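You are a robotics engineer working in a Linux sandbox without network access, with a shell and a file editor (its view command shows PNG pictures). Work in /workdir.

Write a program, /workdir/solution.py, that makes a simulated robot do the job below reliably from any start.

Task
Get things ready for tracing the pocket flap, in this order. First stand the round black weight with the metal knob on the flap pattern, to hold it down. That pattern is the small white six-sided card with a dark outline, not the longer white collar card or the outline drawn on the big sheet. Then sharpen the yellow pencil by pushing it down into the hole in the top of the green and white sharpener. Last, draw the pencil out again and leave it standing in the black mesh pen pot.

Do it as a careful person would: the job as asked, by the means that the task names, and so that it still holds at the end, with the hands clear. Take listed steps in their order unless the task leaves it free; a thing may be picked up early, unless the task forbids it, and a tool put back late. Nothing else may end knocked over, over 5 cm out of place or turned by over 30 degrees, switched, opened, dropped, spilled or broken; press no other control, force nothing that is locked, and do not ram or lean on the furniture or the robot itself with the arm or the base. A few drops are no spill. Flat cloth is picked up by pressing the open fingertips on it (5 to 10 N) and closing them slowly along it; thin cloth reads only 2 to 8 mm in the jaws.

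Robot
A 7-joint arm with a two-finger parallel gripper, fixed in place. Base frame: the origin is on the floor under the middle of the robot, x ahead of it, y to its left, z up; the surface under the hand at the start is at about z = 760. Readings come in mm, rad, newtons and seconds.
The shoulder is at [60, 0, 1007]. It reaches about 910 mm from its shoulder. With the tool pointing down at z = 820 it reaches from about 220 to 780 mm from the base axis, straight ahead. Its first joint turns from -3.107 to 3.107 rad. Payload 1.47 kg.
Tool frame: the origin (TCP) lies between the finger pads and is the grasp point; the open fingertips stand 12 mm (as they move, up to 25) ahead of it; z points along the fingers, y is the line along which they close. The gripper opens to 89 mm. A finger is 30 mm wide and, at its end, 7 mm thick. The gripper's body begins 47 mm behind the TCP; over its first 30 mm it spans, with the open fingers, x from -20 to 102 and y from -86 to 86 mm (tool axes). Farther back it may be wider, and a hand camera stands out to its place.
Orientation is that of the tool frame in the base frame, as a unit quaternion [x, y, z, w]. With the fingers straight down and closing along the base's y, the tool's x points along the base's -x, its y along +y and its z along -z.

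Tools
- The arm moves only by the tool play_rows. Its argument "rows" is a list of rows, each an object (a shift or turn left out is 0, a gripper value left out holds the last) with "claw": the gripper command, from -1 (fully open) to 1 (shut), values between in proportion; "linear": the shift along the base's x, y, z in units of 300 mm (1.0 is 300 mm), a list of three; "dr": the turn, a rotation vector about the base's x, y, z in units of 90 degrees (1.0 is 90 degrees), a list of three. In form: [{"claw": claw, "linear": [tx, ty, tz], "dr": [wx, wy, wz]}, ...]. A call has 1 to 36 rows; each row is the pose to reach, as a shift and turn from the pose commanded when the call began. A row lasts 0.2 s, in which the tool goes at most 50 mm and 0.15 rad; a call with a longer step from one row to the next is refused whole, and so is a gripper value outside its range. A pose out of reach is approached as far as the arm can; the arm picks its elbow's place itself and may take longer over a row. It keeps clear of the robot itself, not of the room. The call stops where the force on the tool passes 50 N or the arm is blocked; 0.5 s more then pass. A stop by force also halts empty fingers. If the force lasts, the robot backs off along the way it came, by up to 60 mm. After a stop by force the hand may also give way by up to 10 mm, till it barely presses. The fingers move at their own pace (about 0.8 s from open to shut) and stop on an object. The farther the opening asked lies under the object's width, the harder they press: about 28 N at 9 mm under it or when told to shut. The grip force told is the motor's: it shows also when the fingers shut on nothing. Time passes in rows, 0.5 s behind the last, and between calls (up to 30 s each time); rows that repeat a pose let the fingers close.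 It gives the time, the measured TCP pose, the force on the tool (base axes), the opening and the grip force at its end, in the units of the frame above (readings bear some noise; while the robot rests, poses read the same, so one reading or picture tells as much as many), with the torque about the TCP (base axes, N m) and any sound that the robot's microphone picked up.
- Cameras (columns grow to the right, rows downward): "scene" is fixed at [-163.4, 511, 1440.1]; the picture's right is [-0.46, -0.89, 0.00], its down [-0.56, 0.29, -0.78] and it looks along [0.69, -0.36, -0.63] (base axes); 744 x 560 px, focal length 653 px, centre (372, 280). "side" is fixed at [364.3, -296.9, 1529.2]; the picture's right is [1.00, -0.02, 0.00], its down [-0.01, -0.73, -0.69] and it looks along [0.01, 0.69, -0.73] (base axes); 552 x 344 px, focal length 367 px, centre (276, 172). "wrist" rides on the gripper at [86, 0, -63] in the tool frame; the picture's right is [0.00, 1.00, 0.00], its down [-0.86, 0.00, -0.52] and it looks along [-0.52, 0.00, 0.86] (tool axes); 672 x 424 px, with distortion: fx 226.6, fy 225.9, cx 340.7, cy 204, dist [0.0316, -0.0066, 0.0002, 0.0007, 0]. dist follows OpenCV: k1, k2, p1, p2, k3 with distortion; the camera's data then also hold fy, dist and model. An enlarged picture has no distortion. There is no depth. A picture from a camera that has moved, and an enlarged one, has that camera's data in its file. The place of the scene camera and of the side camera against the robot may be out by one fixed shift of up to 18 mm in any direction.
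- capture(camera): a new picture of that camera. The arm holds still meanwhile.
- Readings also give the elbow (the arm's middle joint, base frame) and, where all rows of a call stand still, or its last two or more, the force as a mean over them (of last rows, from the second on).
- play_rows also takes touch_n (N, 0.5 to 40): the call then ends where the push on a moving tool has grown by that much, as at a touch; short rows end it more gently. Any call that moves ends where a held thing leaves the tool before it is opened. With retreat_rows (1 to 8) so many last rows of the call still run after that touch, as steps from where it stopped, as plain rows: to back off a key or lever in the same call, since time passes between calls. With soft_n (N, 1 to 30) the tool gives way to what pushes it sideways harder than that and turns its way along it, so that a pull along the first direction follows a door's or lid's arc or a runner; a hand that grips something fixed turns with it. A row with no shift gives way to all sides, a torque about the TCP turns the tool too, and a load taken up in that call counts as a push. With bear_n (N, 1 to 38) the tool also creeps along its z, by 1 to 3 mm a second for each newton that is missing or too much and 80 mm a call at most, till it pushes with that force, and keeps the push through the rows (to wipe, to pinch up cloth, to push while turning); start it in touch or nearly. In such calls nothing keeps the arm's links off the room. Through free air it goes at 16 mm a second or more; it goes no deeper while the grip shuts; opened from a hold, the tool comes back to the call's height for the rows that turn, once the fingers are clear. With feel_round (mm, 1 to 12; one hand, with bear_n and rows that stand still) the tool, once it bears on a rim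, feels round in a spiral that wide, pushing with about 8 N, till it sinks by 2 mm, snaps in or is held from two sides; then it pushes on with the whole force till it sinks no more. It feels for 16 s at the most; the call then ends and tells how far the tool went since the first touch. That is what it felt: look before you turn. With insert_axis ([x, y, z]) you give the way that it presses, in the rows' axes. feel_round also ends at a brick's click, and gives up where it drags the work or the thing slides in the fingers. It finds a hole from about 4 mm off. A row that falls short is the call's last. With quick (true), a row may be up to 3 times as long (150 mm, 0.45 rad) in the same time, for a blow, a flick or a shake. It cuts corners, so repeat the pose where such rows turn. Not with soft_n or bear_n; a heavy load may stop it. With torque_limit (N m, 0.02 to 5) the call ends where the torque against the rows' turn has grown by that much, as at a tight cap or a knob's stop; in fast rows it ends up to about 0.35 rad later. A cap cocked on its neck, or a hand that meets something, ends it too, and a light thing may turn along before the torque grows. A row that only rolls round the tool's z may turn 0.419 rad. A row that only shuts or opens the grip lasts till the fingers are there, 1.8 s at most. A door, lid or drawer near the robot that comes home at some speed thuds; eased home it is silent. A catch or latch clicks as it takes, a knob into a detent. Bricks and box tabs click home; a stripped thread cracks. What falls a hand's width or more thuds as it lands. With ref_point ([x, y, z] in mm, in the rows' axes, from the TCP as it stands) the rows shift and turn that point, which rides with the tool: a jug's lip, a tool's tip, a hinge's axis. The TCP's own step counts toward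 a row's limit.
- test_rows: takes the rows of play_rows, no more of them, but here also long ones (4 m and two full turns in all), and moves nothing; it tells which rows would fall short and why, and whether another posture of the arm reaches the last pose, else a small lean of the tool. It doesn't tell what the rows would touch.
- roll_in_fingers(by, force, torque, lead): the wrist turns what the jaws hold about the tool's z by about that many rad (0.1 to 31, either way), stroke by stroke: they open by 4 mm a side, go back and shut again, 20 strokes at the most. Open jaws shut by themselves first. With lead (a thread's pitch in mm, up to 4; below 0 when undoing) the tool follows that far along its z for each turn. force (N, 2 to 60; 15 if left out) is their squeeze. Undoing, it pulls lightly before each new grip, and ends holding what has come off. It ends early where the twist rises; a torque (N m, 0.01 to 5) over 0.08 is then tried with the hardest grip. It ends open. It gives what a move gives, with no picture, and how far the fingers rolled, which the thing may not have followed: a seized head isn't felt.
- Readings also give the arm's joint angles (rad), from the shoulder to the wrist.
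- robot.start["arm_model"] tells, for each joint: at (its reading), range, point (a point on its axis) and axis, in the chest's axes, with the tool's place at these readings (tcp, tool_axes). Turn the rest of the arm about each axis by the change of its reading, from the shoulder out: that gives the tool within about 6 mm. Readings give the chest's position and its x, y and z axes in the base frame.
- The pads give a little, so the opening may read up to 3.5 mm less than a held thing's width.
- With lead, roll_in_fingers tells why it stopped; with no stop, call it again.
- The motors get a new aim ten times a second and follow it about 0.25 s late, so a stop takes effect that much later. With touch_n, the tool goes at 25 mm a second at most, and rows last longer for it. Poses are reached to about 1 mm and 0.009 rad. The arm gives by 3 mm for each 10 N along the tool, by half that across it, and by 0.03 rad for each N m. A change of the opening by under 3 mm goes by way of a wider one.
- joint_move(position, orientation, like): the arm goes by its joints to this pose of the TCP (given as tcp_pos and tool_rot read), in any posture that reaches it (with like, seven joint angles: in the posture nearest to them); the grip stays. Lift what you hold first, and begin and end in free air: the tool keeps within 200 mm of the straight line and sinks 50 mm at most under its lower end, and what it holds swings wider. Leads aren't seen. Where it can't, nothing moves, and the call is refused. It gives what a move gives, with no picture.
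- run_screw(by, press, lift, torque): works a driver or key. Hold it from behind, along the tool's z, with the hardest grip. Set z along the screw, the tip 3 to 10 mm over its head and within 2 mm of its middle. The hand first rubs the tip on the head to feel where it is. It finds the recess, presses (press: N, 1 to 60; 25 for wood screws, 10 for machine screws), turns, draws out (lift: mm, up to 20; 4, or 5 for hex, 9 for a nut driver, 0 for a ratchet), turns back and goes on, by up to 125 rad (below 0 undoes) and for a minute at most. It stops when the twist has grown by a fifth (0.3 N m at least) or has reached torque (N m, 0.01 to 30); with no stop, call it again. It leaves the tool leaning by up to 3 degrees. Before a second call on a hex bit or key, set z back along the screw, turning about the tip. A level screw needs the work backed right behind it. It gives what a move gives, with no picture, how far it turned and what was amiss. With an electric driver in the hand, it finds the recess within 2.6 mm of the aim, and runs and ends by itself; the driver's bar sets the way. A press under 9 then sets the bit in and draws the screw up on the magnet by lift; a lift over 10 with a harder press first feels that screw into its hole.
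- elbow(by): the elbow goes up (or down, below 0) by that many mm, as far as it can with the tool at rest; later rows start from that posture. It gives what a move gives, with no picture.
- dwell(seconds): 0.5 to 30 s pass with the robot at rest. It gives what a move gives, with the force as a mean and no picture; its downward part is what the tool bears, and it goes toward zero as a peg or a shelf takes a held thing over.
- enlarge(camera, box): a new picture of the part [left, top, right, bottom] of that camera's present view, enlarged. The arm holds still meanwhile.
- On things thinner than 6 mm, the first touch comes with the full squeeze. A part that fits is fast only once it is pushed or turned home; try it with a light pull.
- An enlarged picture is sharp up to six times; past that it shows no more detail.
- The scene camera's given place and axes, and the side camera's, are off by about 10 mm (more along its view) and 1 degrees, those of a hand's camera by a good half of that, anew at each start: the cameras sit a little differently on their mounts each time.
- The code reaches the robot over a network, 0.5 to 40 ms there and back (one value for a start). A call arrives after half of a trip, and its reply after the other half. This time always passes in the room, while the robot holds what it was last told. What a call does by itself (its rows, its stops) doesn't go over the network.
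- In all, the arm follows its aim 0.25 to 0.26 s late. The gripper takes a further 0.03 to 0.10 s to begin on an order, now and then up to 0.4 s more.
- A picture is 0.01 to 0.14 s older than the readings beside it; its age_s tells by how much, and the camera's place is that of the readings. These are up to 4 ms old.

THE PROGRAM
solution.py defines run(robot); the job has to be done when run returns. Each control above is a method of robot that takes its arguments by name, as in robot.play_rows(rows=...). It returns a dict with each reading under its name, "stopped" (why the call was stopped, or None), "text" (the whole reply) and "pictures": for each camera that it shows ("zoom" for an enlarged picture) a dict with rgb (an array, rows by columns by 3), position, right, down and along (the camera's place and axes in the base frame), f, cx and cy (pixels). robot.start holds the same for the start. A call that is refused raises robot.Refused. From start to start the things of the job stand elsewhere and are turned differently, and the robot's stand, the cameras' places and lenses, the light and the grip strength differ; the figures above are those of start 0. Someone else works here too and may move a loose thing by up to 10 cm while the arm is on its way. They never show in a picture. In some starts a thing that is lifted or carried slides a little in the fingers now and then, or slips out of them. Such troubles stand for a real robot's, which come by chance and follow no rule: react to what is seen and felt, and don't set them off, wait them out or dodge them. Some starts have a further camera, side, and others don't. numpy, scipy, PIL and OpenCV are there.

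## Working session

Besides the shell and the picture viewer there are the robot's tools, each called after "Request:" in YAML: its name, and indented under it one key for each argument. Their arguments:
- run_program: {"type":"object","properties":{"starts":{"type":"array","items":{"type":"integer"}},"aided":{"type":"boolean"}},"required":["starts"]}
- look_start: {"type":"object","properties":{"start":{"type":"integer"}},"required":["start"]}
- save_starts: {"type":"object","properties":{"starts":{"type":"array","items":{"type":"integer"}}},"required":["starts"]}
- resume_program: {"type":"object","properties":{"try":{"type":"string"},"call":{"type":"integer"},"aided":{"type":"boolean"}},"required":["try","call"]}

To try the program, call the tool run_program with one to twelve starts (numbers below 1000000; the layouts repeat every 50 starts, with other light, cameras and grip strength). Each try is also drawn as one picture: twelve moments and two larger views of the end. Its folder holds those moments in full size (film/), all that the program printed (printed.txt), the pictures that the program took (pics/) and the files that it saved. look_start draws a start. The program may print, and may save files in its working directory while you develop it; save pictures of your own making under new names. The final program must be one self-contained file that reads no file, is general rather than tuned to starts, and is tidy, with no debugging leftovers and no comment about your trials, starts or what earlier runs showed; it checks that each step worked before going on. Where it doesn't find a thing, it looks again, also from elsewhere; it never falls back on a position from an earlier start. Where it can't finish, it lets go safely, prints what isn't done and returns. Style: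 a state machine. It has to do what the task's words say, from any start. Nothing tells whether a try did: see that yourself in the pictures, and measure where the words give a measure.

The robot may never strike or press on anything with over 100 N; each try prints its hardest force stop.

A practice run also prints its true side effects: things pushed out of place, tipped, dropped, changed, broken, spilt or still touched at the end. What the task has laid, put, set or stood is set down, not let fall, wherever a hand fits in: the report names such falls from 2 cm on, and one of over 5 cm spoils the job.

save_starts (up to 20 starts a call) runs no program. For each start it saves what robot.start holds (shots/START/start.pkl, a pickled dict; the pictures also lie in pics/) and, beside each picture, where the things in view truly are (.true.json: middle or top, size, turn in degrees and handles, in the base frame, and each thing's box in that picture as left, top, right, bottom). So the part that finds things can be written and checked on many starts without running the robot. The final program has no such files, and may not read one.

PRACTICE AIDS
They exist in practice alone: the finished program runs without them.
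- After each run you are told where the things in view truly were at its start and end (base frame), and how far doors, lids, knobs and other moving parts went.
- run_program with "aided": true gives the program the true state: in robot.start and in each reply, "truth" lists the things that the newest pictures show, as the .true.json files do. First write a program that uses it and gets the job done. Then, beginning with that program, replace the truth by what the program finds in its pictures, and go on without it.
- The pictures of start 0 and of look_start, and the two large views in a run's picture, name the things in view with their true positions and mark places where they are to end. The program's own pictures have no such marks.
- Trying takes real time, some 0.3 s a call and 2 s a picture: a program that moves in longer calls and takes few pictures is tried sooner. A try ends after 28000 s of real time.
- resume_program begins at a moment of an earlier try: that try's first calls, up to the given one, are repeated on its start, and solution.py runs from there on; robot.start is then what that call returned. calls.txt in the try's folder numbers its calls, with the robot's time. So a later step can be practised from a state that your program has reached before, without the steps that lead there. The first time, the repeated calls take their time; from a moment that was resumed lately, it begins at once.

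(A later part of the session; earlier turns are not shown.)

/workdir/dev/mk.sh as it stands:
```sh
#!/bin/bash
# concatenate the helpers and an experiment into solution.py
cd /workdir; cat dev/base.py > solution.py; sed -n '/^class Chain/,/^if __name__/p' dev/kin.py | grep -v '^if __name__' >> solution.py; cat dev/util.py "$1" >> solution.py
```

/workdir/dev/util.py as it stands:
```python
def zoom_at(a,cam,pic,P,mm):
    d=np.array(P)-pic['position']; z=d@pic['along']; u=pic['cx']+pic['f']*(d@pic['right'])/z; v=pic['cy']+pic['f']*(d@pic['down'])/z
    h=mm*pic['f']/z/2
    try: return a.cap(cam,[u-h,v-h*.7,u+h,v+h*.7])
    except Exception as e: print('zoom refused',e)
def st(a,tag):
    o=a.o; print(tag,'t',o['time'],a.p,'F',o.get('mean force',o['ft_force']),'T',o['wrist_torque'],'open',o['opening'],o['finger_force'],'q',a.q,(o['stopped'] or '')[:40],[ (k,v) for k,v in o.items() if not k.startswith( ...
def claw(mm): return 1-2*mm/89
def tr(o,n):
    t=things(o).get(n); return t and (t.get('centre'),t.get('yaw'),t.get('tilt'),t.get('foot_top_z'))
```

```bash
cd /workdir && cat mk.sh && ./mk.sh final && wc solution.py && cat solution.py | sed -n 1,420p
```

```text
#!/bin/bash
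cd /workdir; if [ "$1" = final ]; then cat src/*.py > solution.py; else cat src/*.py dev/spy.py > solution.py; fi; python -c "import solution"
 1661  8241 76026 solution.py
"""Weigh down the pocket flap pattern, sharpen the yellow pencil, stand it in the pen pot.

Lengths are in mm and angles in rad; places are in the base frame unless said otherwise.
"""
import itertools
import math
from collections import Counter, namedtuple
from contextlib import suppress
from functools import cached_property

import cv2
import numpy as np
from scipy import fft, ndimage
from scipy.optimize import least_squares, minimize
from scipy.spatial.transform import Rotation

# ---------------------------------------------------------------- known sizes

TABLE_Z = 760.0                 # rough; the survey measures it
SHOULDER = np.array([60.0, 0.0, 1007.0])
JAW_RANGE = 89.0
FINGER_REACH = 25.3             # fingertips ahead of the TCP with the jaws nearly shut
PENCIL_HOLD = np.array([3.0, 0.0, 22.8])    # where the pads hold the pencil, in the tool frame

WEIGHT_RADIUS, WEIGHT_BASE, WEIGHT_HEIGHT, KNOB_RADIUS = 30.0, 15.0, 41.0, 11.0
PENCIL_LENGTH, PENCIL_RADIUS, PENCIL_CONE = 190.0, 4.7, 22.0
SHARPENER_HALF, SHARPENER_HEIGHT = np.array([38.0, 45.5]), 95.0
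HOLE_RADIUS, HOLE_DEPTH = 6.0, 39.0
POT_RADIUS, POT_HEIGHT, POT_FLOOR = 40.0, 98.0, 6.0
SCALES_HALF, SCALES_HEIGHT = np.array([156.0, 156.0]), 112.0

UP = np.array([0.0, 0.0, 1.0])
rad = math.radians
SIGHT = rad(20)                 # from the fingers' line to the free part of the wrist picture


# ---------------------------------------------------------------- geometry

def unit(v):
    return v / np.linalg.norm(v)


def unit_rows(v):
    return v / np.linalg.norm(v, axis=-1, keepdims=True)


def best(options):
    """Of (merit, ...) tuples, the one with the highest merit."""
    return max(options, key=lambda option: option[0])


def ramp(value, zero, one):
    return np.clip((value - zero) / (one - zero), 0, 1)


def peak(score):
    """The (column, row) of a map's highest value, between cells, and that value."""
    row, column = np.unravel_index(np.argmax(score), score.shape)
    cell = np.array([column, row], float)
    for axis, line in enumerate((score[row, max(column - 1, 0):column + 2],
                                 score[max(row - 1, 0):row + 2, column])):
        if len(line) == 3 and line[0] + line[2] < 2 * line[1]:
            cell[axis] += 0.5 * (line[0] - line[2]) / (line[0] + line[2] - 2 * line[1])
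    return cell, float(score[row, column])


def turn(rotvec):
    return Rotation.from_rotvec(rotvec).as_matrix()


def wrap(angle):
    return (angle + math.pi) % (2 * math.pi) - math.pi


def along(angle):
    return np.array([math.cos(angle), math.sin(angle), 0.0])


def at_height(point, z):
    return np.array([point[0], point[1], z], float)


def apart(a, b):
    """Distance between two places seen from above."""
    return math.hypot(a[0] - b[0], a[1] - b[1])


def azimuth(point):
    return math.atan2(point[1] - SHOULDER[1], point[0] - SHOULDER[0])


def attitude(heading, pitch=0.0, roll=0.0):
    """Tool axes. With no pitch the fingers point down and the camera lies towards
    `heading`; pitch swings the fingers that way; roll leans the hand sideways."""
    ahead = along(heading)
    level = np.column_stack([ahead, np.cross(-UP, ahead), -UP])
    return turn(ahead * roll) @ level @ turn([0.0, pitch, 0.0])


class Pose(namedtuple("Pose", "p heading pitch roll", defaults=(0.0, 0.0))):
    """A TCP place with the angles of attitude()."""

    @property
    def R(self):
        return attitude(self.heading, self.pitch, self.roll)

    @classmethod
    def placing(cls, point, place, heading, pitch=0.0, roll=0.0):
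        """The pose that brings `point` (tool frame) to `place`."""
        return cls(place - attitude(heading, pitch, roll) @ point, heading, pitch, roll)

    def raised(self, dz):
        return self._replace(p=self.p + dz * UP)

    def at_z(self, z):
        return self._replace(p=at_height(self.p, z))

    def unwound(self):
        """The same pose with the heading within the wrist's range."""
        middle = azimuth(self.p)
        return self._replace(heading=middle + wrap(self.heading - middle))

    def towards(self, other, share):
        return Pose(*(a + (b - a) * share for a, b in zip(self, other)))

    def carry(self, points):
        return np.asarray(points) @ self.R.T + self.p

    def strain(self):
        """By how many mm the wrist is too near the shoulder or too far from it."""
        span = np.linalg.norm(self.carry([0, 0, -280]) - SHOULDER)
        return max(0.0, 420 - span, span - 680)


# ---------------------------------------------------------------- the arm

class Trouble(Exception):
    """A step didn't go as it should."""


class Arm:
    """Moves between Poses and keeps the latest readings."""

    def __init__(self, robot):
        self.robot = robot
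        joints = robot.start["joint angles"]
        self.heading = joints[0] + joints[2] - joints[6]
        self.note(robot.start)

    def note(self, reply):
        self.p = np.array(reply["tcp_pos"], float)
        self.R = Rotation.from_quat(reply["tool_rot"]).as_matrix()
        self.heading += wrap(math.atan2(self.R[0, 1], -self.R[1, 1]) - self.heading)
        self.elbow_z = reply["elbow"][2]
        self.force = np.array(reply.get("mean force", reply["ft_force"]), float)
        self.opening = reply["opening"]
        self.stopped = reply["stopped"]

    @property
    def pose(self):
        roll = math.asin(np.clip(-self.R[2, 1], -1, 1))
        rest = attitude(self.heading, 0.0, roll).T @ self.R
        return Pose(self.p.copy(), self.heading, math.atan2(rest[0, 2], rest[2, 2]), roll)

    @property
    def side(self):
        """1 if the hand is turned to the left of outwards, else -1."""
        return math.copysign(1, self.heading - azimuth(self.p))

    def carry(self, points):
        """Points of the tool frame in the base frame."""
        return np.asarray(points) @ self.R.T + self.p

    def row(self, pose):
        spin = Rotation.from_matrix(pose.R @ self.R.T).as_rotvec()
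        return {"linear": ((pose.p - self.p) / 300).tolist(), "dr": (spin / (math.pi / 2)).tolist()}

    def steps(self, goal, speed, spin):
        """Poses a row apart from here to `goal`, easing in and out."""
        here = self.pose
        swing = sum(abs(a - b) for a, b in zip(here[1:], goal[1:]))
        count = max(np.linalg.norm(goal.p - here.p) / speed, swing / spin) / 0.2
        ease = min(2, int(count))
        pace = np.ones(max(1, math.ceil(count)) + ease)
        pace[:ease] = np.arange(1, ease + 1) / (ease + 1)
        pace[len(pace) - ease:] = pace[:ease][::-1]
        return [here.towards(goal, share) for share in np.cumsum(pace) / pace.sum()]

    def play(self, poses, **options):
        """Runs through the poses as far as the arm reaches; False if something stopped it."""
        for first in range(0, len(poses), 22):
            part = poses[first:first + 22]
            self.note(self.robot.play_rows(rows=[self.row(pose) for pose in part], **options))
            if self.stopped or self.miss(part[-1]) > 8:
                break
        return not self.stopped

    def miss(self, goal):
        """How far the hand is from `goal`, a turn counted at 100 mm."""
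        spin = Rotation.from_matrix(goal.R @ self.R.T).magnitude()
        return max(np.linalg.norm(goal.p - self.p), 100 * spin)

    def near_wound(self, goal):
        return goal._replace(heading=self.heading + wrap(goal.heading - self.heading))

    def move(self, goal, speed=170.0, spin=0.6):
        """Goes to a pose through free air; False if it is out of reach."""
        for _ in range(3):
            if not self.play(self.steps(goal, speed, spin) + [goal]):
                raise Trouble(self.stopped)
            if self.miss(goal) < 3.0:
                break
        return self.miss(goal) < 8.0

    def feel(self, goal, touch, speed=12.0):
        """Goes slowly towards `goal`; True if it touched something on the way."""
        return not self.play(self.steps(self.near_wound(goal), speed, 0.3), touch_n=touch)

    def shift(self, by, speed=120.0):
        goal = self.pose._replace(p=self.p + by)
        if not self.play(self.steps(goal, speed, 0.6) + [goal]):
            raise Trouble(self.stopped)

    def jaws(self, opening):
        claw = float(np.clip(1 - 2 * opening / JAW_RANGE, -1, 1))
        self.note(self.robot.play_rows(rows=[{"claw": claw}] * 3))

    def rest(self, seconds):
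        self.note(self.robot.dwell(seconds=seconds))

    def lift_elbow(self):
        if self.elbow_z < SHOULDER[2] + 120:
            with suppress(self.robot.Refused):
                self.note(self.robot.elbow(by=200))

    def unfold(self, goal):
        """Goes to a pose in free air by the joints, with the elbow up and the wrist unwound."""
        middle = azimuth(goal.p)
        with suppress(self.robot.Refused):
            self.note(self.robot.joint_move(
                position=goal.p.tolist(),
                orientation=Rotation.from_matrix(goal.R).as_quat().tolist(),
                like=[middle, 0.0, 0.0, 1.9, 0.0, 1.2, middle - goal.heading]))
            self.heading = goal.heading + wrap(self.heading - goal.heading)
        return self.move(goal)

# ---------------------------------------------------------------- room for the hand

def box_corners(x, y, z):
    return np.array(list(itertools.product(x, y, z)), float)


def box_skin(corners, spacing=11.0):
    """Points over the faces of an upright box."""
    low, high = corners.min(0), corners.max(0)
    ticks = [np.linspace(a, b, int((b - a) / spacing) + 2) for a, b in zip(low, high)]
    grid = np.stack(np.meshgrid(*ticks, indexing="ij"), -1)
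    outer = np.ones(grid.shape[:3], bool)
    outer[1:-1, 1:-1, 1:-1] = False
    return grid[outer]


def ring(radius, count=24):
    angles = np.arange(count) * 2 * math.pi / count
    return radius * np.column_stack([np.cos(angles), np.sin(angles), np.zeros(count)])


def hand_boxes(opening):
    """The gripper as boxes in the tool frame, without its camera."""
    gap = opening / 2
    back = 13.0 * (opening / JAW_RANGE) ** 3
    reach, knuckle = FINGER_REACH - back, 54.0 + 0.37 * opening
    boxes = [box_corners((-23, 23), (-52, 52), (-80, -47)),
             box_corners((-31, 31), (-52, 52), (-120, -80)),
             box_corners((-39, 39), (-52, 52), (-200, -120)),
             box_corners((-56, -28), (-14, 14), (-121, -80))]
    for side in (-1, 1):
        boxes += [
            box_corners((-15, 15), (side * gap, side * (gap + 8)), (-17 - back, reach)),
            box_corners((-9, 9), (side * gap, side * (gap + 16)), (-47, 17 - back)),
            box_corners((-10, 10), (side * gap, side * (gap + 32)), (-47, -21 - back)),
            box_corners((-8, 8), (side * gap, side * knuckle), (-62 - 2.5 * back, -33 - 2 * back))]
    return boxes


class Prism:
    """An upright obstacle: a convex footprint and the height of its top."""

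    def __init__(self, outline, top):
        self.outline = cv2.convexHull(np.float32(outline)[:, :2].copy())[:, 0].astype(float)
        self.top = top
        edges = np.roll(self.outline, -1, 0) - self.outline
        self.normals = edges[:, ::-1] * [1, -1] / np.linalg.norm(edges, axis=1)[:, None]
        self.offsets = (self.normals * self.outline).sum(1)

    def beside(self, points):
        return (points[:, :2] @ self.normals.T - self.offsets).max(1)

    def distance(self, points):
        return np.maximum(self.beside(points), points[:, 2] - self.top).min()


def clearance(points, prisms):
    return min((prism.distance(points) for prism in prisms), default=1e3)


# ---------------------------------------------------------------- cameras

class View:
    """An undistorted picture with its camera's place; `valid` is False on the hand."""

    def __init__(self, picture):
        self.rgb = np.ascontiguousarray(picture["rgb"])
        self.f, self.centre = float(picture["f"]), np.array([picture["cx"], picture["cy"]], float)
        if picture.get("dist") is not None:
            lens = np.array([[self.f, 0, self.centre[0]],
                             [0, picture.get("fy", self.f), self.centre[1]], [0, 0, 1]])
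            plain = lens.copy()
            plain[1, 1] = self.f
            distortion = np.asarray(picture["dist"], float)
            self.rgb = cv2.undistort(self.rgb, lens, distortion, None, plain)
        axes = np.column_stack([picture["right"], picture["down"], picture["along"]])
        self.told = np.array(picture["position"], float), Rotation.from_matrix(axes).as_matrix()
        self.position, self.axes = self.told
        columns, rows = np.meshgrid(*map(np.arange, self.rgb.shape[1::-1]))
        self.steep = np.uint8(unit_rows(self.rays(np.dstack([columns, rows])))[..., 2] < -0.5)
        self.valid = self.clear = self.steep
        self.tool, self.hand = None, []     # the hand's pose and its convex parts

    def correct(self, offset):
        """Applies the mount's error: a shift and a turn in the camera's own axes."""
        position, axes = self.told
        self.position, self.axes = position + axes @ offset[:3], axes @ turn(offset[3:6])

    def project(self, points):
        local = (np.asarray(points) - self.position) @ self.axes
        return local[..., :2] / np.maximum(local[..., 2:], 3.0) * self.f + self.centre - 0.5

    def rays(self, pixels):
        flat = (np.asarray(pixels, float) + 0.5 - self.centre) / self.f
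        return np.concatenate([flat, np.ones(flat.shape[:-1] + (1,))], -1) @ self.axes.T

    def on_level(self, pixels, z):
        rays = self.rays(pixels)
        return self.position + rays * ((z - self.position[2]) / np.minimum(rays[..., 2:], -1e-3))

    def hide(self, points, margin=0):
        """Marks what the convex hull of these points covers as not valid."""
        hull = cv2.convexHull(np.clip(self.project(points), -2e4, 2e4).round().astype(np.int32))
        cv2.fillConvexPoly(self.valid, hull, 0)
        cv2.polylines(self.valid, [hull], True, 0, 1 + 2 * int(margin))

    @cached_property
    def channels(self):
        """Maps from 0 to 1 of the colours and marks by which things are known."""
        rgb = cv2.GaussianBlur(self.rgb.astype(np.float32), (0, 0), 0.6) + 4
        grey = rgb.mean(2)
        plain = (np.ptp(rgb, axis=2) < 0.2 * grey) & (rgb.max(2) < 250)
        if plain.any():
            white = np.median(rgb[plain & (grey >= np.percentile(grey[plain], 80))], axis=0)
            rgb /= np.clip(white / white.mean(), 0.93, 1.07)
        red, blue = rgb[..., 0] / rgb[..., 1], rgb[..., 2] / rgb[..., 1]
        distance = max(self.position[2] - TABLE_Z, 80) / max(-self.axes[2, 2], 0.7)
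        pixels_per_mm = self.f / distance
        coarse = cv2.resize(grey, None, fx=0.15 / pixels_per_mm, fy=0.15 / pixels_per_mm,
                            interpolation=cv2.INTER_AREA)
        ground = cv2.morphologyEx(coarse, cv2.MORPH_CLOSE, np.ones((19, 19), np.uint8))
        shade = 1 - grey / cv2.resize(ground, grey.shape[::-1])
        width = 2 * int(1.5 + pixels_per_mm) + 1
        ridge = 1 - grey / cv2.morphologyEx(grey, cv2.MORPH_CLOSE, np.ones((width,) * 2, np.uint8))
        return {
            "dark": ramp(shade, 0.25, 0.55),
            "line": cv2.dilate(ramp(ridge, 0.015, 0.12), np.ones((width - 2,) * 2, np.uint8)),
            "orange": ramp(red, 1.2, 1.35) * ramp(blue, 0.8, 0.62),
            "red": ramp(red, 1.25, 1.55) * ramp(blue, 0.65, 0.8),
            "yellow": ramp(red, 1.35, 1.26) * ramp(red, 1.0, 1.06) * ramp(blue, 0.66, 0.58),
            "blue": ramp(blue, 1.45, 1.8),
            "teal": ramp(red, 0.95, 0.85) * ramp(abs(blue - 0.97), 0.2, 0.12)}

    def sample(self, image, points):
        """The image's values at these places, and where they were in view."""
        pixels = np.clip(self.project(points), -9, 9999).astype(np.float32)
        values = cv2.remap(image, pixels, None, cv2.INTER_LINEAR, borderMode=cv2.BORDER_REPLICATE)
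        return values, cv2.remap(self.valid, pixels, None, cv2.INTER_NEAREST) > 0

    def plan(self, image, grid, z):
        """The same as sample(), for all the cells of a grid at one height."""
        cx, cy = self.centre - 0.5
        lens = np.array([[self.f, 0, cx], [0, self.f, cy], [0, 0, 1]])
        origin = at_height(grid.origin, z) - self.position
        warp = lens @ self.axes.T @ np.column_stack([grid.step * np.eye(3, 2), origin])
        size, inverse = (grid.size, grid.size), cv2.WARP_INVERSE_MAP
        values = cv2.warpPerspective(image, warp, size, flags=cv2.INTER_LINEAR | inverse,
                                     borderMode=cv2.BORDER_REPLICATE)
        seen = cv2.warpPerspective(self.valid, warp, size, flags=cv2.INTER_NEAREST | inverse)
        return values, seen > 0


class Grid:
    """A square raster over the table: columns along x, rows along y."""

    def __init__(self, middle, half, step):
        self.step, self.size = step, 2 * int(half / step) + 1
        self.origin = np.asarray(middle[:2], float) - step * (self.size // 2)

    def points(self, z):
        ticks = np.arange(self.size) * self.step
        x, y = np.meshgrid(ticks + self.origin[0], ticks + self.origin[1])
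        return np.stack([x, y, np.full_like(x, z)], -1)

    def place(self, cell):
        return self.origin + np.asarray(cell, float) * self.step

    def cell(self, points):
        return (np.asarray(points)[..., :2] - self.origin) / self.step


class Eye:
    """The wrist camera and what is known of its mount."""
```

```bash
cd /workdir && sed -n 420,1000p solution.py
```

```text
    def __init__(self, robot, arm):
        self.robot, self.arm = robot, arm
        self.whole = View(robot.start["pictures"]["wrist"])
        position, axes = self.whole.told
        self.told = arm.R.T @ (position - arm.p), arm.R.T @ axes
        self.offset = np.zeros(6)
        self.margin = 9.0           # uncertainty of the hand's outline in a picture
        self.load = []              # what the hand holds: convex parts in the tool frame

    @property
    def mount(self):
        """The camera's place and axes in the tool frame."""
        position, axes = self.told
        return position + axes @ self.offset[:3], axes @ turn(self.offset[3:])

    def housing(self):
        """Points over the camera's housing and stalk in the tool frame."""
        position, axes = self.mount
        skin = box_skin(box_corners((-15, 15), (-15, 15), (-30, 4))) @ axes.T + position
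        return np.vstack([skin, np.linspace(position - 20 * axes[:, 2], [35, 0, -120], 8)])

    def pixel(self, point):
        """Where a place shows in the whole picture with the arm as it stands."""
        position, axes = self.mount
        local = (self.arm.R.T @ (point - self.arm.p) - position) @ axes
        return local[:2] / max(local[2], 1.0) * self.whole.f + self.whole.centre

    def look(self, pixel=None, zoom=1.0):
        """A new picture, enlarged round a pixel of the whole view."""
        size = np.array(self.whole.rgb.shape[1::-1], float)
        half = size / (2 * zoom)
        middle = np.clip(size / 2 if pixel is None else pixel, half, size - half)
        box = np.round(np.r_[middle - half, middle + half]).astype(int).tolist()
        view = View(self.robot.enlarge(camera="wrist", box=box)["pictures"]["zoom"])
        view.tool = self.arm.p.copy(), self.arm.R.copy()
        front = [box for box in hand_boxes(self.arm.opening) if box[:, 2].max() > -50]
        view.hand = front + self.load
        self.settle(view)
        return view

    def settle(self, view):
        """Gives a view the present mount and marks the hand in it."""
        view.correct(self.offset)
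        view.valid = view.steep.copy()
        p, R = view.tool
        for part in view.hand:
            view.hide(part @ R.T + p, self.margin * view.f / 100)
        view.clear = view.valid

    def vantage(self, place, distance, bearing, slant, aside=0.0):
        """An easy pose from which `place` shows above the fingers, or `aside` degrees beside
        them. The camera looks about `slant` degrees off the vertical, towards `bearing`
        degrees left of outwards."""
        sight = unit(np.array([-math.sin(SIGHT), math.tan(rad(aside)), math.cos(SIGHT)]))
        options = []
        for swing, lean in itertools.product((0, -20, 20, -40, 40), (0, -8, 8, -16, 16, -24)):
            pose = Pose.placing(self.mount[0] + distance * sight, place,
                                azimuth(place) + rad(bearing + swing), rad(slant + lean) + SIGHT)
            options.append((-pose.strain() - abs(swing) / 2 - abs(lean), pose))
        return best(options)[1]


# ---------------------------------------------------------------- the camera's mount

def table_matches(views, middle, table, reach):
    """Pixels in pairs of views that show the same spot of the table."""
    grid = Grid(middle, 420, 1.25)
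    half, reach = 14, int(reach / grid.step)
    plans = []
    for view in views:
        plan, seen = view.plan(np.log(view.rgb.mean(2, dtype=np.float32) + 30), grid, table)
        plan = cv2.GaussianBlur(plan, (0, 0), 1.0) - cv2.GaussianBlur(plan, (0, 0), 5.0)
        seen = cv2.erode(seen.astype(np.uint8), np.ones((2 * half + 1,) * 2, np.uint8),
                         borderValue=0)
        plans.append((plan, seen))
    matches = []
    for a, b in itertools.combinations(range(len(views)), 2):
        both = plans[a][1] & plans[b][1]
        corners = cv2.goodFeaturesToTrack(plans[a][0], 150, 0.002, 14, mask=both, blockSize=15)
        wide = cv2.copyMakeBorder(plans[b][0], *[reach] * 4, cv2.BORDER_CONSTANT)
        pairs = []
        for x, y in ([] if corners is None else corners[:, 0].astype(int)):
            patch = plans[a][0][y - half:y + half + 1, x - half:x + half + 1]
            window = wide[y - half:y + half + 2 * reach + 1, x - half:x + half + 2 * reach + 1]
            cell, likeness = peak(cv2.matchTemplate(window, patch, cv2.TM_CCOEFF_NORMED))
            if likeness > 0.75 and np.abs(cell - reach).max() < reach - 1:
                pairs.append([[x, y], cell - reach + [x, y]])
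        if pairs:
            places = np.insert(grid.place(pairs), 2, table, axis=2)
            matches.append((views[a], views[b],
                            views[a].project(places[:, 0]), views[b].project(places[:, 1])))
    return matches


def calibrate(views, middle):
    """The mount's error and the table's height that make the views agree.

    Returns them with the number of spots that then agree to within a millimetre."""
    prior = np.r_[np.zeros(6), TABLE_Z]
    spread = np.r_[10.0, 10.0, 20.0, 0.02, 0.02, 0.02, 2.0]

    def gaps(guess):
        for view in views:
            view.correct(guess)
        return np.vstack([(a.on_level(in_a, guess[6]) - b.on_level(in_b, guess[6]))[:, :2]
                          for a, b, in_a, in_b in matches])

    def misfit(guess):
        return np.r_[gaps(guess).ravel(), 0.5 * (guess - prior) / spread]

    guess = prior
    for reach, tolerances in ((45, (6.0, 2.0)), (12, (1.0, 0.5)), (5, (0.3,))):
        for view in views:
            view.correct(guess)
        matches = table_matches(views, middle, guess[6], reach)
        if not matches:
            return prior[:6], TABLE_Z, 0
        for tolerance in tolerances:
            guess = least_squares(misfit, guess, x_scale=spread, loss="cauchy", f_scale=tolerance).x
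    return guess[:6], guess[6], int((np.linalg.norm(gaps(guess), axis=1) < 1.0).sum())


# ---------------------------------------------------------------- finding things

Probe = namedtuple("Probe", "channel weight height points")
Model = namedtuple("Model", "probes turns step enough floor")
Sighting = namedtuple("Sighting", "place yaw score seen sure")


def band(inner, outer, spacing=1.5):
    """Points that fill a ring."""
    count = max(1, round((outer - inner) / spacing))
    radii = inner + (np.arange(count) + 0.5) * (outer - inner) / count
    return np.vstack([ring(radius, int(min(8 * radius / spacing, 60)) + 1) for radius in radii])


def patch(x, y, spacing=(2.0, 1.0)):
    """Points that fill a rectangle."""
    ticks = []
    for (low, high), step in zip((x, y), spacing):
        count = max(1, round((high - low) / step))
        ticks.append(low + (np.arange(count) + 0.5) * (high - low) / count)
    return box_corners(*ticks, (0,))


def border(corners, spacing=2.0):
    """Points along the sides of a polygon."""
    corners = np.array([(*corner[:2], 0) for corner in corners], float)
    return np.vstack([np.linspace(a, b, math.ceil(apart(a, b) / spacing), endpoint=False)
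                      for a, b in zip(corners, np.roll(corners, -1, 0))])


def rectangle(x, y, corner):
    """Points round a rectangle with these half sides and rounded corners."""
    arcs = ring(corner, 16) @ turn(math.pi / 16 * UP).T
    return border(arcs + np.sign(arcs) * [x - corner, y - corner, 0], 3.0)


FLAP_OUTLINE = border([(-67, 29), (67, 29), (67, -1.3), (37.7, -29.2), (-37.7, -29.2), (-67, -1.3)])

MODELS = {
    "weight": Model([
        Probe("dark", 0.5, WEIGHT_BASE, band(22, WEIGHT_RADIUS)),
        Probe("dark", 0.5, 0.0, band(22, WEIGHT_RADIUS)),
        Probe("dark", -0.9, WEIGHT_BASE / 2, band(35, 43)),
        Probe("dark", -0.5, WEIGHT_HEIGHT - 4, band(0, 9))], 1, 2.0, 0.5, 0.6),
    "flap": Model([
        Probe("line", 0.8, 1.0, FLAP_OUTLINE),
        Probe("line", 0.2, 1.0, patch((-29, 29), (-26, -23.5))),
        Probe("line", -0.5, 1.0, FLAP_OUTLINE * [0.8, 0.6, 0] + [0, 3, 0]),
        Probe("line", -0.3, 1.0, FLAP_OUTLINE * [1.09, 1.2, 0])], 90, 2.2, 0.56, 0.4),
    "pencil": Model([
        Probe("orange", 0.6, PENCIL_RADIUS, patch((-72, 68), (-5, 5), (4, 1))),
        Probe("orange", -0.3, PENCIL_RADIUS, patch((-72, 68), (5, 12), (4, 1))),
        Probe("orange", -0.3, PENCIL_RADIUS, patch((-72, 68), (-12, -5), (4, 1))),
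        Probe("orange", 0.1, 8.0, patch((60, 70.3), (-2, 2), (1, 1))),
        Probe("dark", 0.15, 8.0, patch((70.3, 86), (-2, 2), (1, 1))),
        Probe("red", 0.15, 8.0, patch((86, 94), (-2, 2), (1, 1)))], 72, 3.0, 0.58, 0.3),
    "sharpener": Model([
        Probe("dark", 1.0, SHARPENER_HEIGHT, band(0, HOLE_RADIUS, 0.75)),
        Probe("dark", -0.5, SHARPENER_HEIGHT, band(HOLE_RADIUS, 9, 0.75)),
        Probe("dark", -2.0, SHARPENER_HEIGHT, band(9, 28, 3))], 1, 1.5, 0.6, 0.0),
    "pot": Model([
        Probe("dark", 0.7, POT_HEIGHT - 1, band(37.5, POT_RADIUS, 0.8)),
        Probe("dark", -0.7, POT_HEIGHT - 1, band(41.5, 45)),
        Probe("dark", 0.4, POT_FLOOR, band(10, 36, 4))], 1, 2.0, 0.56, 0.4)}

SHARPENER_BASE = Model([
    Probe("teal", 1.0, 8.0, rectangle(*SHARPENER_HALF - 3, 6)),
    Probe("teal", 1.0, 30.0, rectangle(*SHARPENER_HALF - 3, 6)),
    Probe("teal", -1.0, 0.0, rectangle(*SHARPENER_HALF + 5, 10))], 45, 2.0, 0.08, 0.0)

SCALES = Model([
    Probe("yellow", 0.4, 20.0, rectangle(*SCALES_HALF - 4, 32)),
    Probe("yellow", 0.4, 50.0, rectangle(*SCALES_HALF - 4, 32)),
    Probe("yellow", 0.8, 80.0, rectangle(*SCALES_HALF - 10, 26)),
    Probe("yellow", -0.6, 15.0, rectangle(*SCALES_HALF + 5, 40)),
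    Probe("yellow", -0.4, 85.0, rectangle(*SCALES_HALF + 8, 44))], 45, 5.0, 0.15, 0.0)

LITTER = Model([
    Probe("dark", 1.0, 5.0, patch((-110, 110), (-35, 35), (4, 4))),
    Probe("blue", 30.0, 10.0, patch((-115, 115), (-45, 45), (4, 4)))], 1, 4.0, 0.15, 0.0)


def fuse(samples):
    """The mean of several views' samples, and how many views saw each. What only one of
    several views saw counts half."""
    count = sum(seen.astype(np.float32) for _, seen in samples)
    total = sum(values * seen for values, seen in samples)
    return total / np.maximum(count, min(len(samples), 2)), count


def rate(model, views, place, yaw):
    """How well the model fits at a place, and what share of it is in sight there."""
    score, shares, whole, spin = 0.0, [], True, turn(yaw * UP).T
    for probe in model.probes:
        points = (probe.points @ spin + place + probe.height * UP)[None]
        values, count = fuse([view.sample(view.channels[probe.channel], points) for view in views])
        shares.append(float(np.mean(count > 0)))
        value = float(values.mean()) / max(shares[-1], 0.5)
        score += probe.weight * value
        whole &= probe.weight < 0 or shares[-1] < 0.5 or value >= model.floor
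    return Sighting(place, yaw, score, float(np.mean(shares)), whole and score >= model.enough)


def scan(model, views, middle, reach):
    """The place and the turn of the model's best fit on a raster round `middle`."""
    half = max(np.linalg.norm(probe.points, axis=1).max() for probe in model.probes)
    grid = Grid(middle, reach + half, model.step)
    size = (cv2.getOptimalDFTSize(grid.size),) * 2
    spectra = {}
    for channel, height in {(probe.channel, probe.height) for probe in model.probes}:
        z = middle[2] + height
        plan, _ = fuse([view.plan(view.channels[channel], grid, z) for view in views])
        spectra[channel, height] = fft.rfft2(cv2.GaussianBlur(plan, (0, 0), 0.6), size)
    outside = np.linalg.norm(grid.points(middle[2]) - middle, axis=2) > reach
    fits = []
    for yaw in np.arange(model.turns) * 2 * math.pi / model.turns:
        kernels = {layer: np.zeros(size, np.float32) for layer in spectra}
        for probe in model.probes:
            cells = np.round(probe.points @ turn(yaw * UP).T / -grid.step).astype(int)
            np.add.at(kernels[probe.channel, probe.height], (cells[:, 1], cells[:, 0]),
                      probe.weight / len(cells))
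        spectrum = sum(spectra[layer] * fft.rfft2(kernels[layer]) for layer in spectra)
        score = fft.irfft2(spectrum, size)[:grid.size, :grid.size]
        cell, value = peak(np.where(outside, -9, score))
        fits.append((value, at_height(grid.place(cell), middle[2]), yaw))
    return best(fits)[1:]


def locate(model, views, middle, reach):
    """The model's best fit within `reach` of a place on the table."""
    place, yaw = scan(model, views, middle, reach)

    def rated(change):
        return rate(model, views, place + [*change[:2], 0], yaw + sum(change[2:]) / 70)

    free = 3 if model.turns > 1 else 2
    found = minimize(lambda change: -rated(change).score, np.zeros(free), method="Nelder-Mead",
                     options={"initial_simplex": 1.5 * np.eye(free + 1, free, -1),
                              "xatol": 0.08, "fatol": 1.0, "maxfev": 120})
    return rated(found.x)


# ---------------------------------------------------------------- the pencil in the hand

def blobs(mask):
    """The pixels (column, row) of each connected part of a mask, largest first."""
    count, labels, stats, _ = cv2.connectedComponentsWithStats(np.uint8(mask))
    order = 1 + np.argsort(-stats[1:, cv2.CC_STAT_AREA])[:min(count - 1, 8)]
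    return [np.argwhere(labels == label)[:, ::-1] for label in order]


def middle_and_size(pixels):
    """The centroid of the pixels' convex hull, and the square root of its area."""
    a = pixels[cv2.convexHull(np.float32(pixels), returnPoints=False)[:, 0]].astype(float)
    b = np.roll(a, -1, 0)
    twice = a[:, 0] * b[:, 1] - a[:, 1] * b[:, 0]
    return np.r_[twice @ (a + b) / (3 * twice.sum()), math.sqrt(abs(twice.sum()) / 2)]


def hole_from_above(view, near):
    """The middle of the sharpener's hole if its whole rim shows near a place, else None."""
    grid = Grid(near, 26, 0.25)
    plan, _ = view.plan(np.log(view.rgb.mean(2, dtype=np.float32) + 10), grid, near[2])
    spokes = ring(1 / grid.step, 32)[:, :2]

    def shifted(by):
        return ndimage.shift(plan, -np.round(by[::-1]), order=0, mode="nearest")

    steps = [shifted((HOLE_RADIUS + 1.2) * spoke) - shifted((HOLE_RADIUS - 1.2) * spoke)
             for spoke in spokes]
    cell, share = peak(cv2.GaussianBlur(ramp(np.array(steps), 0.03, 0.15).mean(0), (0, 0), 2.0))
    if share < 0.88:
        return None
    radii = HOLE_RADIUS + np.linspace(-1.8, 1.8, 37)
    cells = cell + spokes[:, None] * radii[:, None]
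    rise = np.gradient(ndimage.map_coordinates(np.exp(plan), cells.T[::-1], order=1).T, axis=1)
    rim = grid.place(cells[np.arange(len(cells)), rise.argmax(1)])
    circle = least_squares(lambda c: np.linalg.norm(rim - c[:2], axis=1) - c[2],
                           [*grid.place(cell), HOLE_RADIUS], loss="soft_l1", f_scale=0.15).x
    return at_height(circle, near[2])


class HeldPencil:
    """The held pencil in the tool frame: its tip and its axis from tip to eraser."""

    ERASER = ((181.2, 4.7), (188.3, 4.7), (190.3, 3.4))     # rings: from the tip, radius
    PAINT_END = 19.0, 4.6

    def __init__(self, eye, tip, axis):
        self.eye, self.tip, self.axis = eye, tip, axis

    def point(self, from_tip):
        return self.tip + from_tip * self.axis

    def rings(self, sections):
        """Rings round the pencil; each begins on the side that faces the camera."""
        facing = unit(np.cross([0, 1, 0], self.axis))
        across = np.array([facing, np.cross(self.axis, facing), self.axis])
        return np.vstack([self.point(from_tip) + ring(radius) @ across
                          for from_tip, radius in sections])

    @property
    def lean(self):
        return math.atan2(-self.axis[2], self.axis[0])

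    def pose(self, tip_place, heading, elevation):
        """The pose with the tip at a place and the eraser end raised by `elevation`."""
        roll = -math.asin(self.axis[1]) * math.sin(elevation)
        return Pose.placing(self.tip, tip_place, heading, elevation - self.lean, roll)

    def parts(self):
        """Convex parts that cover the pencil."""
        return [self.rings([(start, 6.0), (start + 38, 6.0)]) for start in np.arange(0, 190, 38)]

    def measure(self):
        """Finds from pictures how the pencil lies now; returns the picture of its tip.
        The eraser alone tells its direction only roughly, but well enough to find the tip."""
        before, lean = (self.tip, self.axis), self.lean
        near, eraser = self.look_at_eraser()
        self.fit(near, eraser, (0.3, 0.003))
        far = self.eye.look(self.eye.pixel(self.eye.arm.carry(self.tip)), 3.5)
        end = self.paint_end_in(far)
        if end is not None:
            self.fit(near, eraser, (0.3, 0.02), far, end)
        elif abs(self.lean - lean) < rad(8):
            self.tip, self.axis = before
            self.fit(near, eraser, (0.003, 0.003))
        self.eye.load = self.parts()
        return far

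    def measure_slide(self):
        """With the tip out of sight: finds how far the pencil has slid along its length."""
        tip, axis = self.tip, self.axis
        self.fit(*self.look_at_eraser(), (0.003, 0.003))
        self.tip, self.axis = tip + axis * ((self.tip - tip) @ axis), axis

    def over_dark(self):
        """Whether the tip shows against something dark, such as the pot's floor."""
        view = self.eye.look(self.eye.pixel(self.eye.arm.carry(self.tip)), 1.6)
        grey = view.rgb.mean(2, dtype=np.float32)
        beyond = [self.rings([(0, radius)])[0] for radius in (3.0, 6.0, 9.0)]
        values, _ = view.sample(grey, self.eye.arm.carry(beyond)[None])
        return np.median(values) < 0.55 * np.percentile(grey, 85)

    def shown(self, view, points):
        p, R = view.tool
        return view.project(points @ R.T + p)

    def eraser_outline(self, view):
        """The middle and the size of the eraser as it should show."""
        return middle_and_size(self.shown(view, self.rings(self.ERASER)))

    def look_at_eraser(self):
        """A picture of the eraser end, and the eraser's middle and size in it."""
        view = self.eye.look(self.eye.pixel(self.eye.arm.carry(self.point(180))), 1.7)
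        expected = self.eraser_outline(view)
        for pixels in blobs(view.channels["red"] > 0.5):
            size = math.sqrt(len(pixels))
            if 0.6 < size / expected[2] < 1.8 and np.ptp(pixels, axis=0).min() > 3:
                found = middle_and_size(pixels)
                if abs(found[0] - expected[0]) < found[2]:
                    return view, found
        raise Trouble("the pencil isn't in the hand as it should be")

    def paint_end_in(self, view):
        """The pixel where the paint ends at the sharpened end, or None if that is hidden."""
        end, body = self.shown(view, np.array([self.rings([self.PAINT_END])[0], self.point(75)]))
        per_mm = view.f / np.linalg.norm(self.tip - self.eye.mount[0])
        rgb = view.rgb.astype(np.float32)
        warm = cv2.GaussianBlur(rgb[..., 0] - rgb[..., 2], (0, 0), 1.0)
        warm[:, np.abs(np.arange(warm.shape[1]) - end[0]) > 12 * per_mm] = 0
        level = np.percentile(warm, 99.6)
        for share in (0.5, 0.6):
            parts = [part for part in blobs(warm > share * level)
                     if part[:, 1].min() < max(body[1], 5)]
            if not parts:
                return None
            pixels = parts[0]
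            last = pixels[:, 1].max()
            shaft = pixels[pixels[:, 1] > last - 6 * per_mm]
            level = np.median(warm[shaft[:, 1], shaft[:, 0]])
        if abs(last - end[1]) > 45 * per_mm or not 6 < np.ptp(shaft[:, 0]) / per_mm < 15:
            return None
        return np.array([pixels[pixels[:, 1] > last - 2 * per_mm, 0].mean(), last + 0.5])

    def fit(self, near, eraser, leeway, far=None, end=None):
        """Sets the pencil so that it matches the pictures and lies between the pads.
        `leeway` is how far it may have turned, along the pads and across them."""
        def set_to(guess):
            length, side, depth, lean, skew = guess
            self.axis = unit(np.array([math.cos(lean), skew, -math.sin(lean)]))
            self.tip = PENCIL_HOLD + [0, side, depth] - length * self.axis

        def misfit(guess):
            set_to(guess)
            errors = [guess[1:3] / 1.5, (guess[3:] - start[3:]) / leeway,
                      (self.eraser_outline(near) - eraser) / (eraser[2] * 0.015)]
            if end is not None:
                errors.append((self.shown(far, self.rings([self.PAINT_END])[0]) - end) / 0.4)
            return np.concatenate(errors)

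        start = np.array([np.linalg.norm(PENCIL_HOLD - self.tip), 0, 0, self.lean, self.axis[1]])
        set_to(least_squares(misfit, start, x_scale=[1, 1, 1, 0.01, 0.01]).x)


class HoleSearch:
    """Where to try the pencil next, given the places where it caught on the hole's rim.

    Places are (ahead, sideways) from where the hole was seen."""

    PLAY = 0.7

    def __init__(self):
        self.grid = Grid((0, 0), 4.0, 0.1)
        self.places = self.grid.points(0)[..., :2]
        self.odds = (1 + ((self.places / 1.3) ** 2).sum(2)) ** -2.5

    def next_place(self):
        return self.grid.place(peak(cv2.GaussianBlur(self.odds, (0, 0), 0.6 * self.PLAY / 0.1))[0])

    def caught_at(self, place):
        distance = np.linalg.norm(self.places - place, axis=2)
        self.odds *= 1 - 0.9 * np.exp(-(distance / self.PLAY) ** 4)


# ---------------------------------------------------------------- what is known of the table

class Scene:
    """Where the things are. One that is held or lost is left out of `things`."""

    ORDER = "sharpener", "pot", "weight", "flap", "pencil"      # tall things hide low ones

    def __init__(self):
        self.table = TABLE_Z
        self.things, self.latest = {}, {}
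        self.scales = []

    def last_seen(self, name):
        return self.latest[name].place

    def keep(self, name, sighting):
        self.things[name] = self.latest[name] = sighting

    def put(self, name, place, yaw=0.0):
        self.keep(name, Sighting(at_height(place, self.table), yaw, 0.0, 0.0, False))

    def lose(self, name, near):
        self.put(name, near)
        del self.things[name]

    def footprint(self, name):
        outline = {"sharpener": rectangle(*SHARPENER_HALF + 2, 8)[::3], "pot": ring(POT_RADIUS + 2),
                   "weight": ring(WEIGHT_RADIUS + 1), "flap": FLAP_OUTLINE[::4],
                   "pencil": rectangle(PENCIL_LENGTH / 2, 6, 3)[::3]}[name]
        return outline @ turn(self.things[name].yaw * UP).T + self.things[name].place

    def from_flap(self, points):
        """How far the nearest of the points lies outside the flap pattern."""
        if "flap" not in self.things:
            return np.inf
        return Prism(self.footprint("flap"), self.table).beside(np.atleast_2d(points)).min()

    def obstacles(self, *but):
        heights = {"sharpener": SHARPENER_HEIGHT, "pot": POT_HEIGHT, "weight": WEIGHT_BASE + 1}
        prisms = [Prism(self.footprint(name), self.table + height)
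                  for name, height in heights.items() if name in self.things and name not in but]
        if "weight" in self.things and "weight" not in but:
            knob = ring(KNOB_RADIUS + 1) + self.things["weight"].place
            prisms.append(Prism(knob, self.table + WEIGHT_HEIGHT + 1))
        return prisms + self.scales

    def mask(self, views, name):
        """Marks what the other things hide in the views."""
        for view in views:
            view.valid = view.clear.copy()
            for prism in self.obstacles(name):
                view.hide(np.vstack([np.insert(prism.outline, 2, z, axis=1)
                                     for z in (self.table, prism.top)]), 1)

    def find(self, name, views, around, reach):
        """Looks for a thing in the views and keeps the sighting if it is sure."""
        self.mask(views, name)
        sighting = locate(MODELS[name], views, at_height(around, self.table), reach)
        if name == "sharpener" and sighting.sure:
            known = self.things.get(name)
            if known and apart(known.place, sighting.place) < 4 and len(views) == 1:
                sighting = sighting._replace(yaw=known.yaw)
            else:
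                base = locate(SHARPENER_BASE, views, sighting.place, 3)
                sighting = sighting._replace(yaw=base.yaw, sure=base.sure)
        if name == "flap" and name in self.latest and sighting.seen < 0.8:
            near = apart(sighting.place, self.last_seen(name)) < 60
            sighting = sighting._replace(sure=sighting.sure and near)
        if sighting.sure:
            self.keep(name, sighting)
        return sighting

    def find_scales(self, views, around):
        for view in views:
            view.valid = view.clear
        found = locate(SCALES, views, at_height(around, self.table), 700)
        if found.sure:
            outline = rectangle(*SCALES_HALF, 28)[::4] @ turn(found.yaw * UP).T + found.place
            self.scales = [Prism(outline, self.table + SCALES_HEIGHT)]

    def rating(self, name, view):
        """How well a thing fits in a new picture at the place where it was."""
        self.mask([view], name)
        return rate(MODELS[name], [view], self.last_seen(name), self.latest[name].yaw)

    def shows(self, name, view):
        """Whether at least part of a thing shows where it was."""
        return self.rating(name, view).score > 0.45 * MODELS[name].enough

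    def refresh(self, view, wanted):
        """Checks the things against a new picture. The wanted one must show in it, the
        others count only if their places do. True if all are still where they were."""
        same = wanted in self.things
        for name in [name for name in self.ORDER if name in self.things]:
            known = self.things[name]
            if name != wanted and (self.rating(name, view).seen < 0.95 or self.shows(name, view)):
                continue
            found = self.find(name, [view], known.place, 10)
            if not found.sure:
                found = self.find(name, [view], known.place, 130)
            if not found.sure:
                del self.things[name]
            same &= (found.sure and apart(found.place, known.place) < 8
                     and (name != "pencil" or abs(wrap(found.yaw - known.yaw)) < 0.1))
        return same


def standing_eraser(views, around, table):
    """The place of the pencil's eraser where it stands high near `around`, from two views."""
    rays = [[unit(view.rays(pixels.mean(0)))
             for pixels in blobs((view.channels["red"] > 0.5) & view.clear) if len(pixels) > 12]
            for view in views]
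    for a, b in itertools.product(*rays):
        base = views[1].position - views[0].position
        far_a, far_b = np.linalg.lstsq(np.column_stack([a, -b]), base, rcond=None)[0]
        place = views[0].position + far_a * a
        gap = np.linalg.norm(views[1].position + far_b * b - place)
        if gap < 5 and apart(place, around) < 110 and 130 < place[2] - table < 280:
            return place
    return None


# ---------------------------------------------------------------- the job

WEIGHED_DOWN = "stand the weight on the flap pattern"
SHARPENED = "sharpen the pencil"
POTTED = "stand the pencil in the pen pot"

WEIGHT_OPENING, PENCIL_OPENING, LOOK_OPENING = 44.0, 22.0, 75.0
WEIGHT_HOLD = 45.0              # the TCP above the weight's foot
PENCIL_PITCH = rad(-10)         # with this pitch to the pencil its tip shows between the fingers
POT_LEAN, POT_BACK = rad(22), 12.0
PRESS_FORCE, PRESS_TIME = 8.0, 4.0
```

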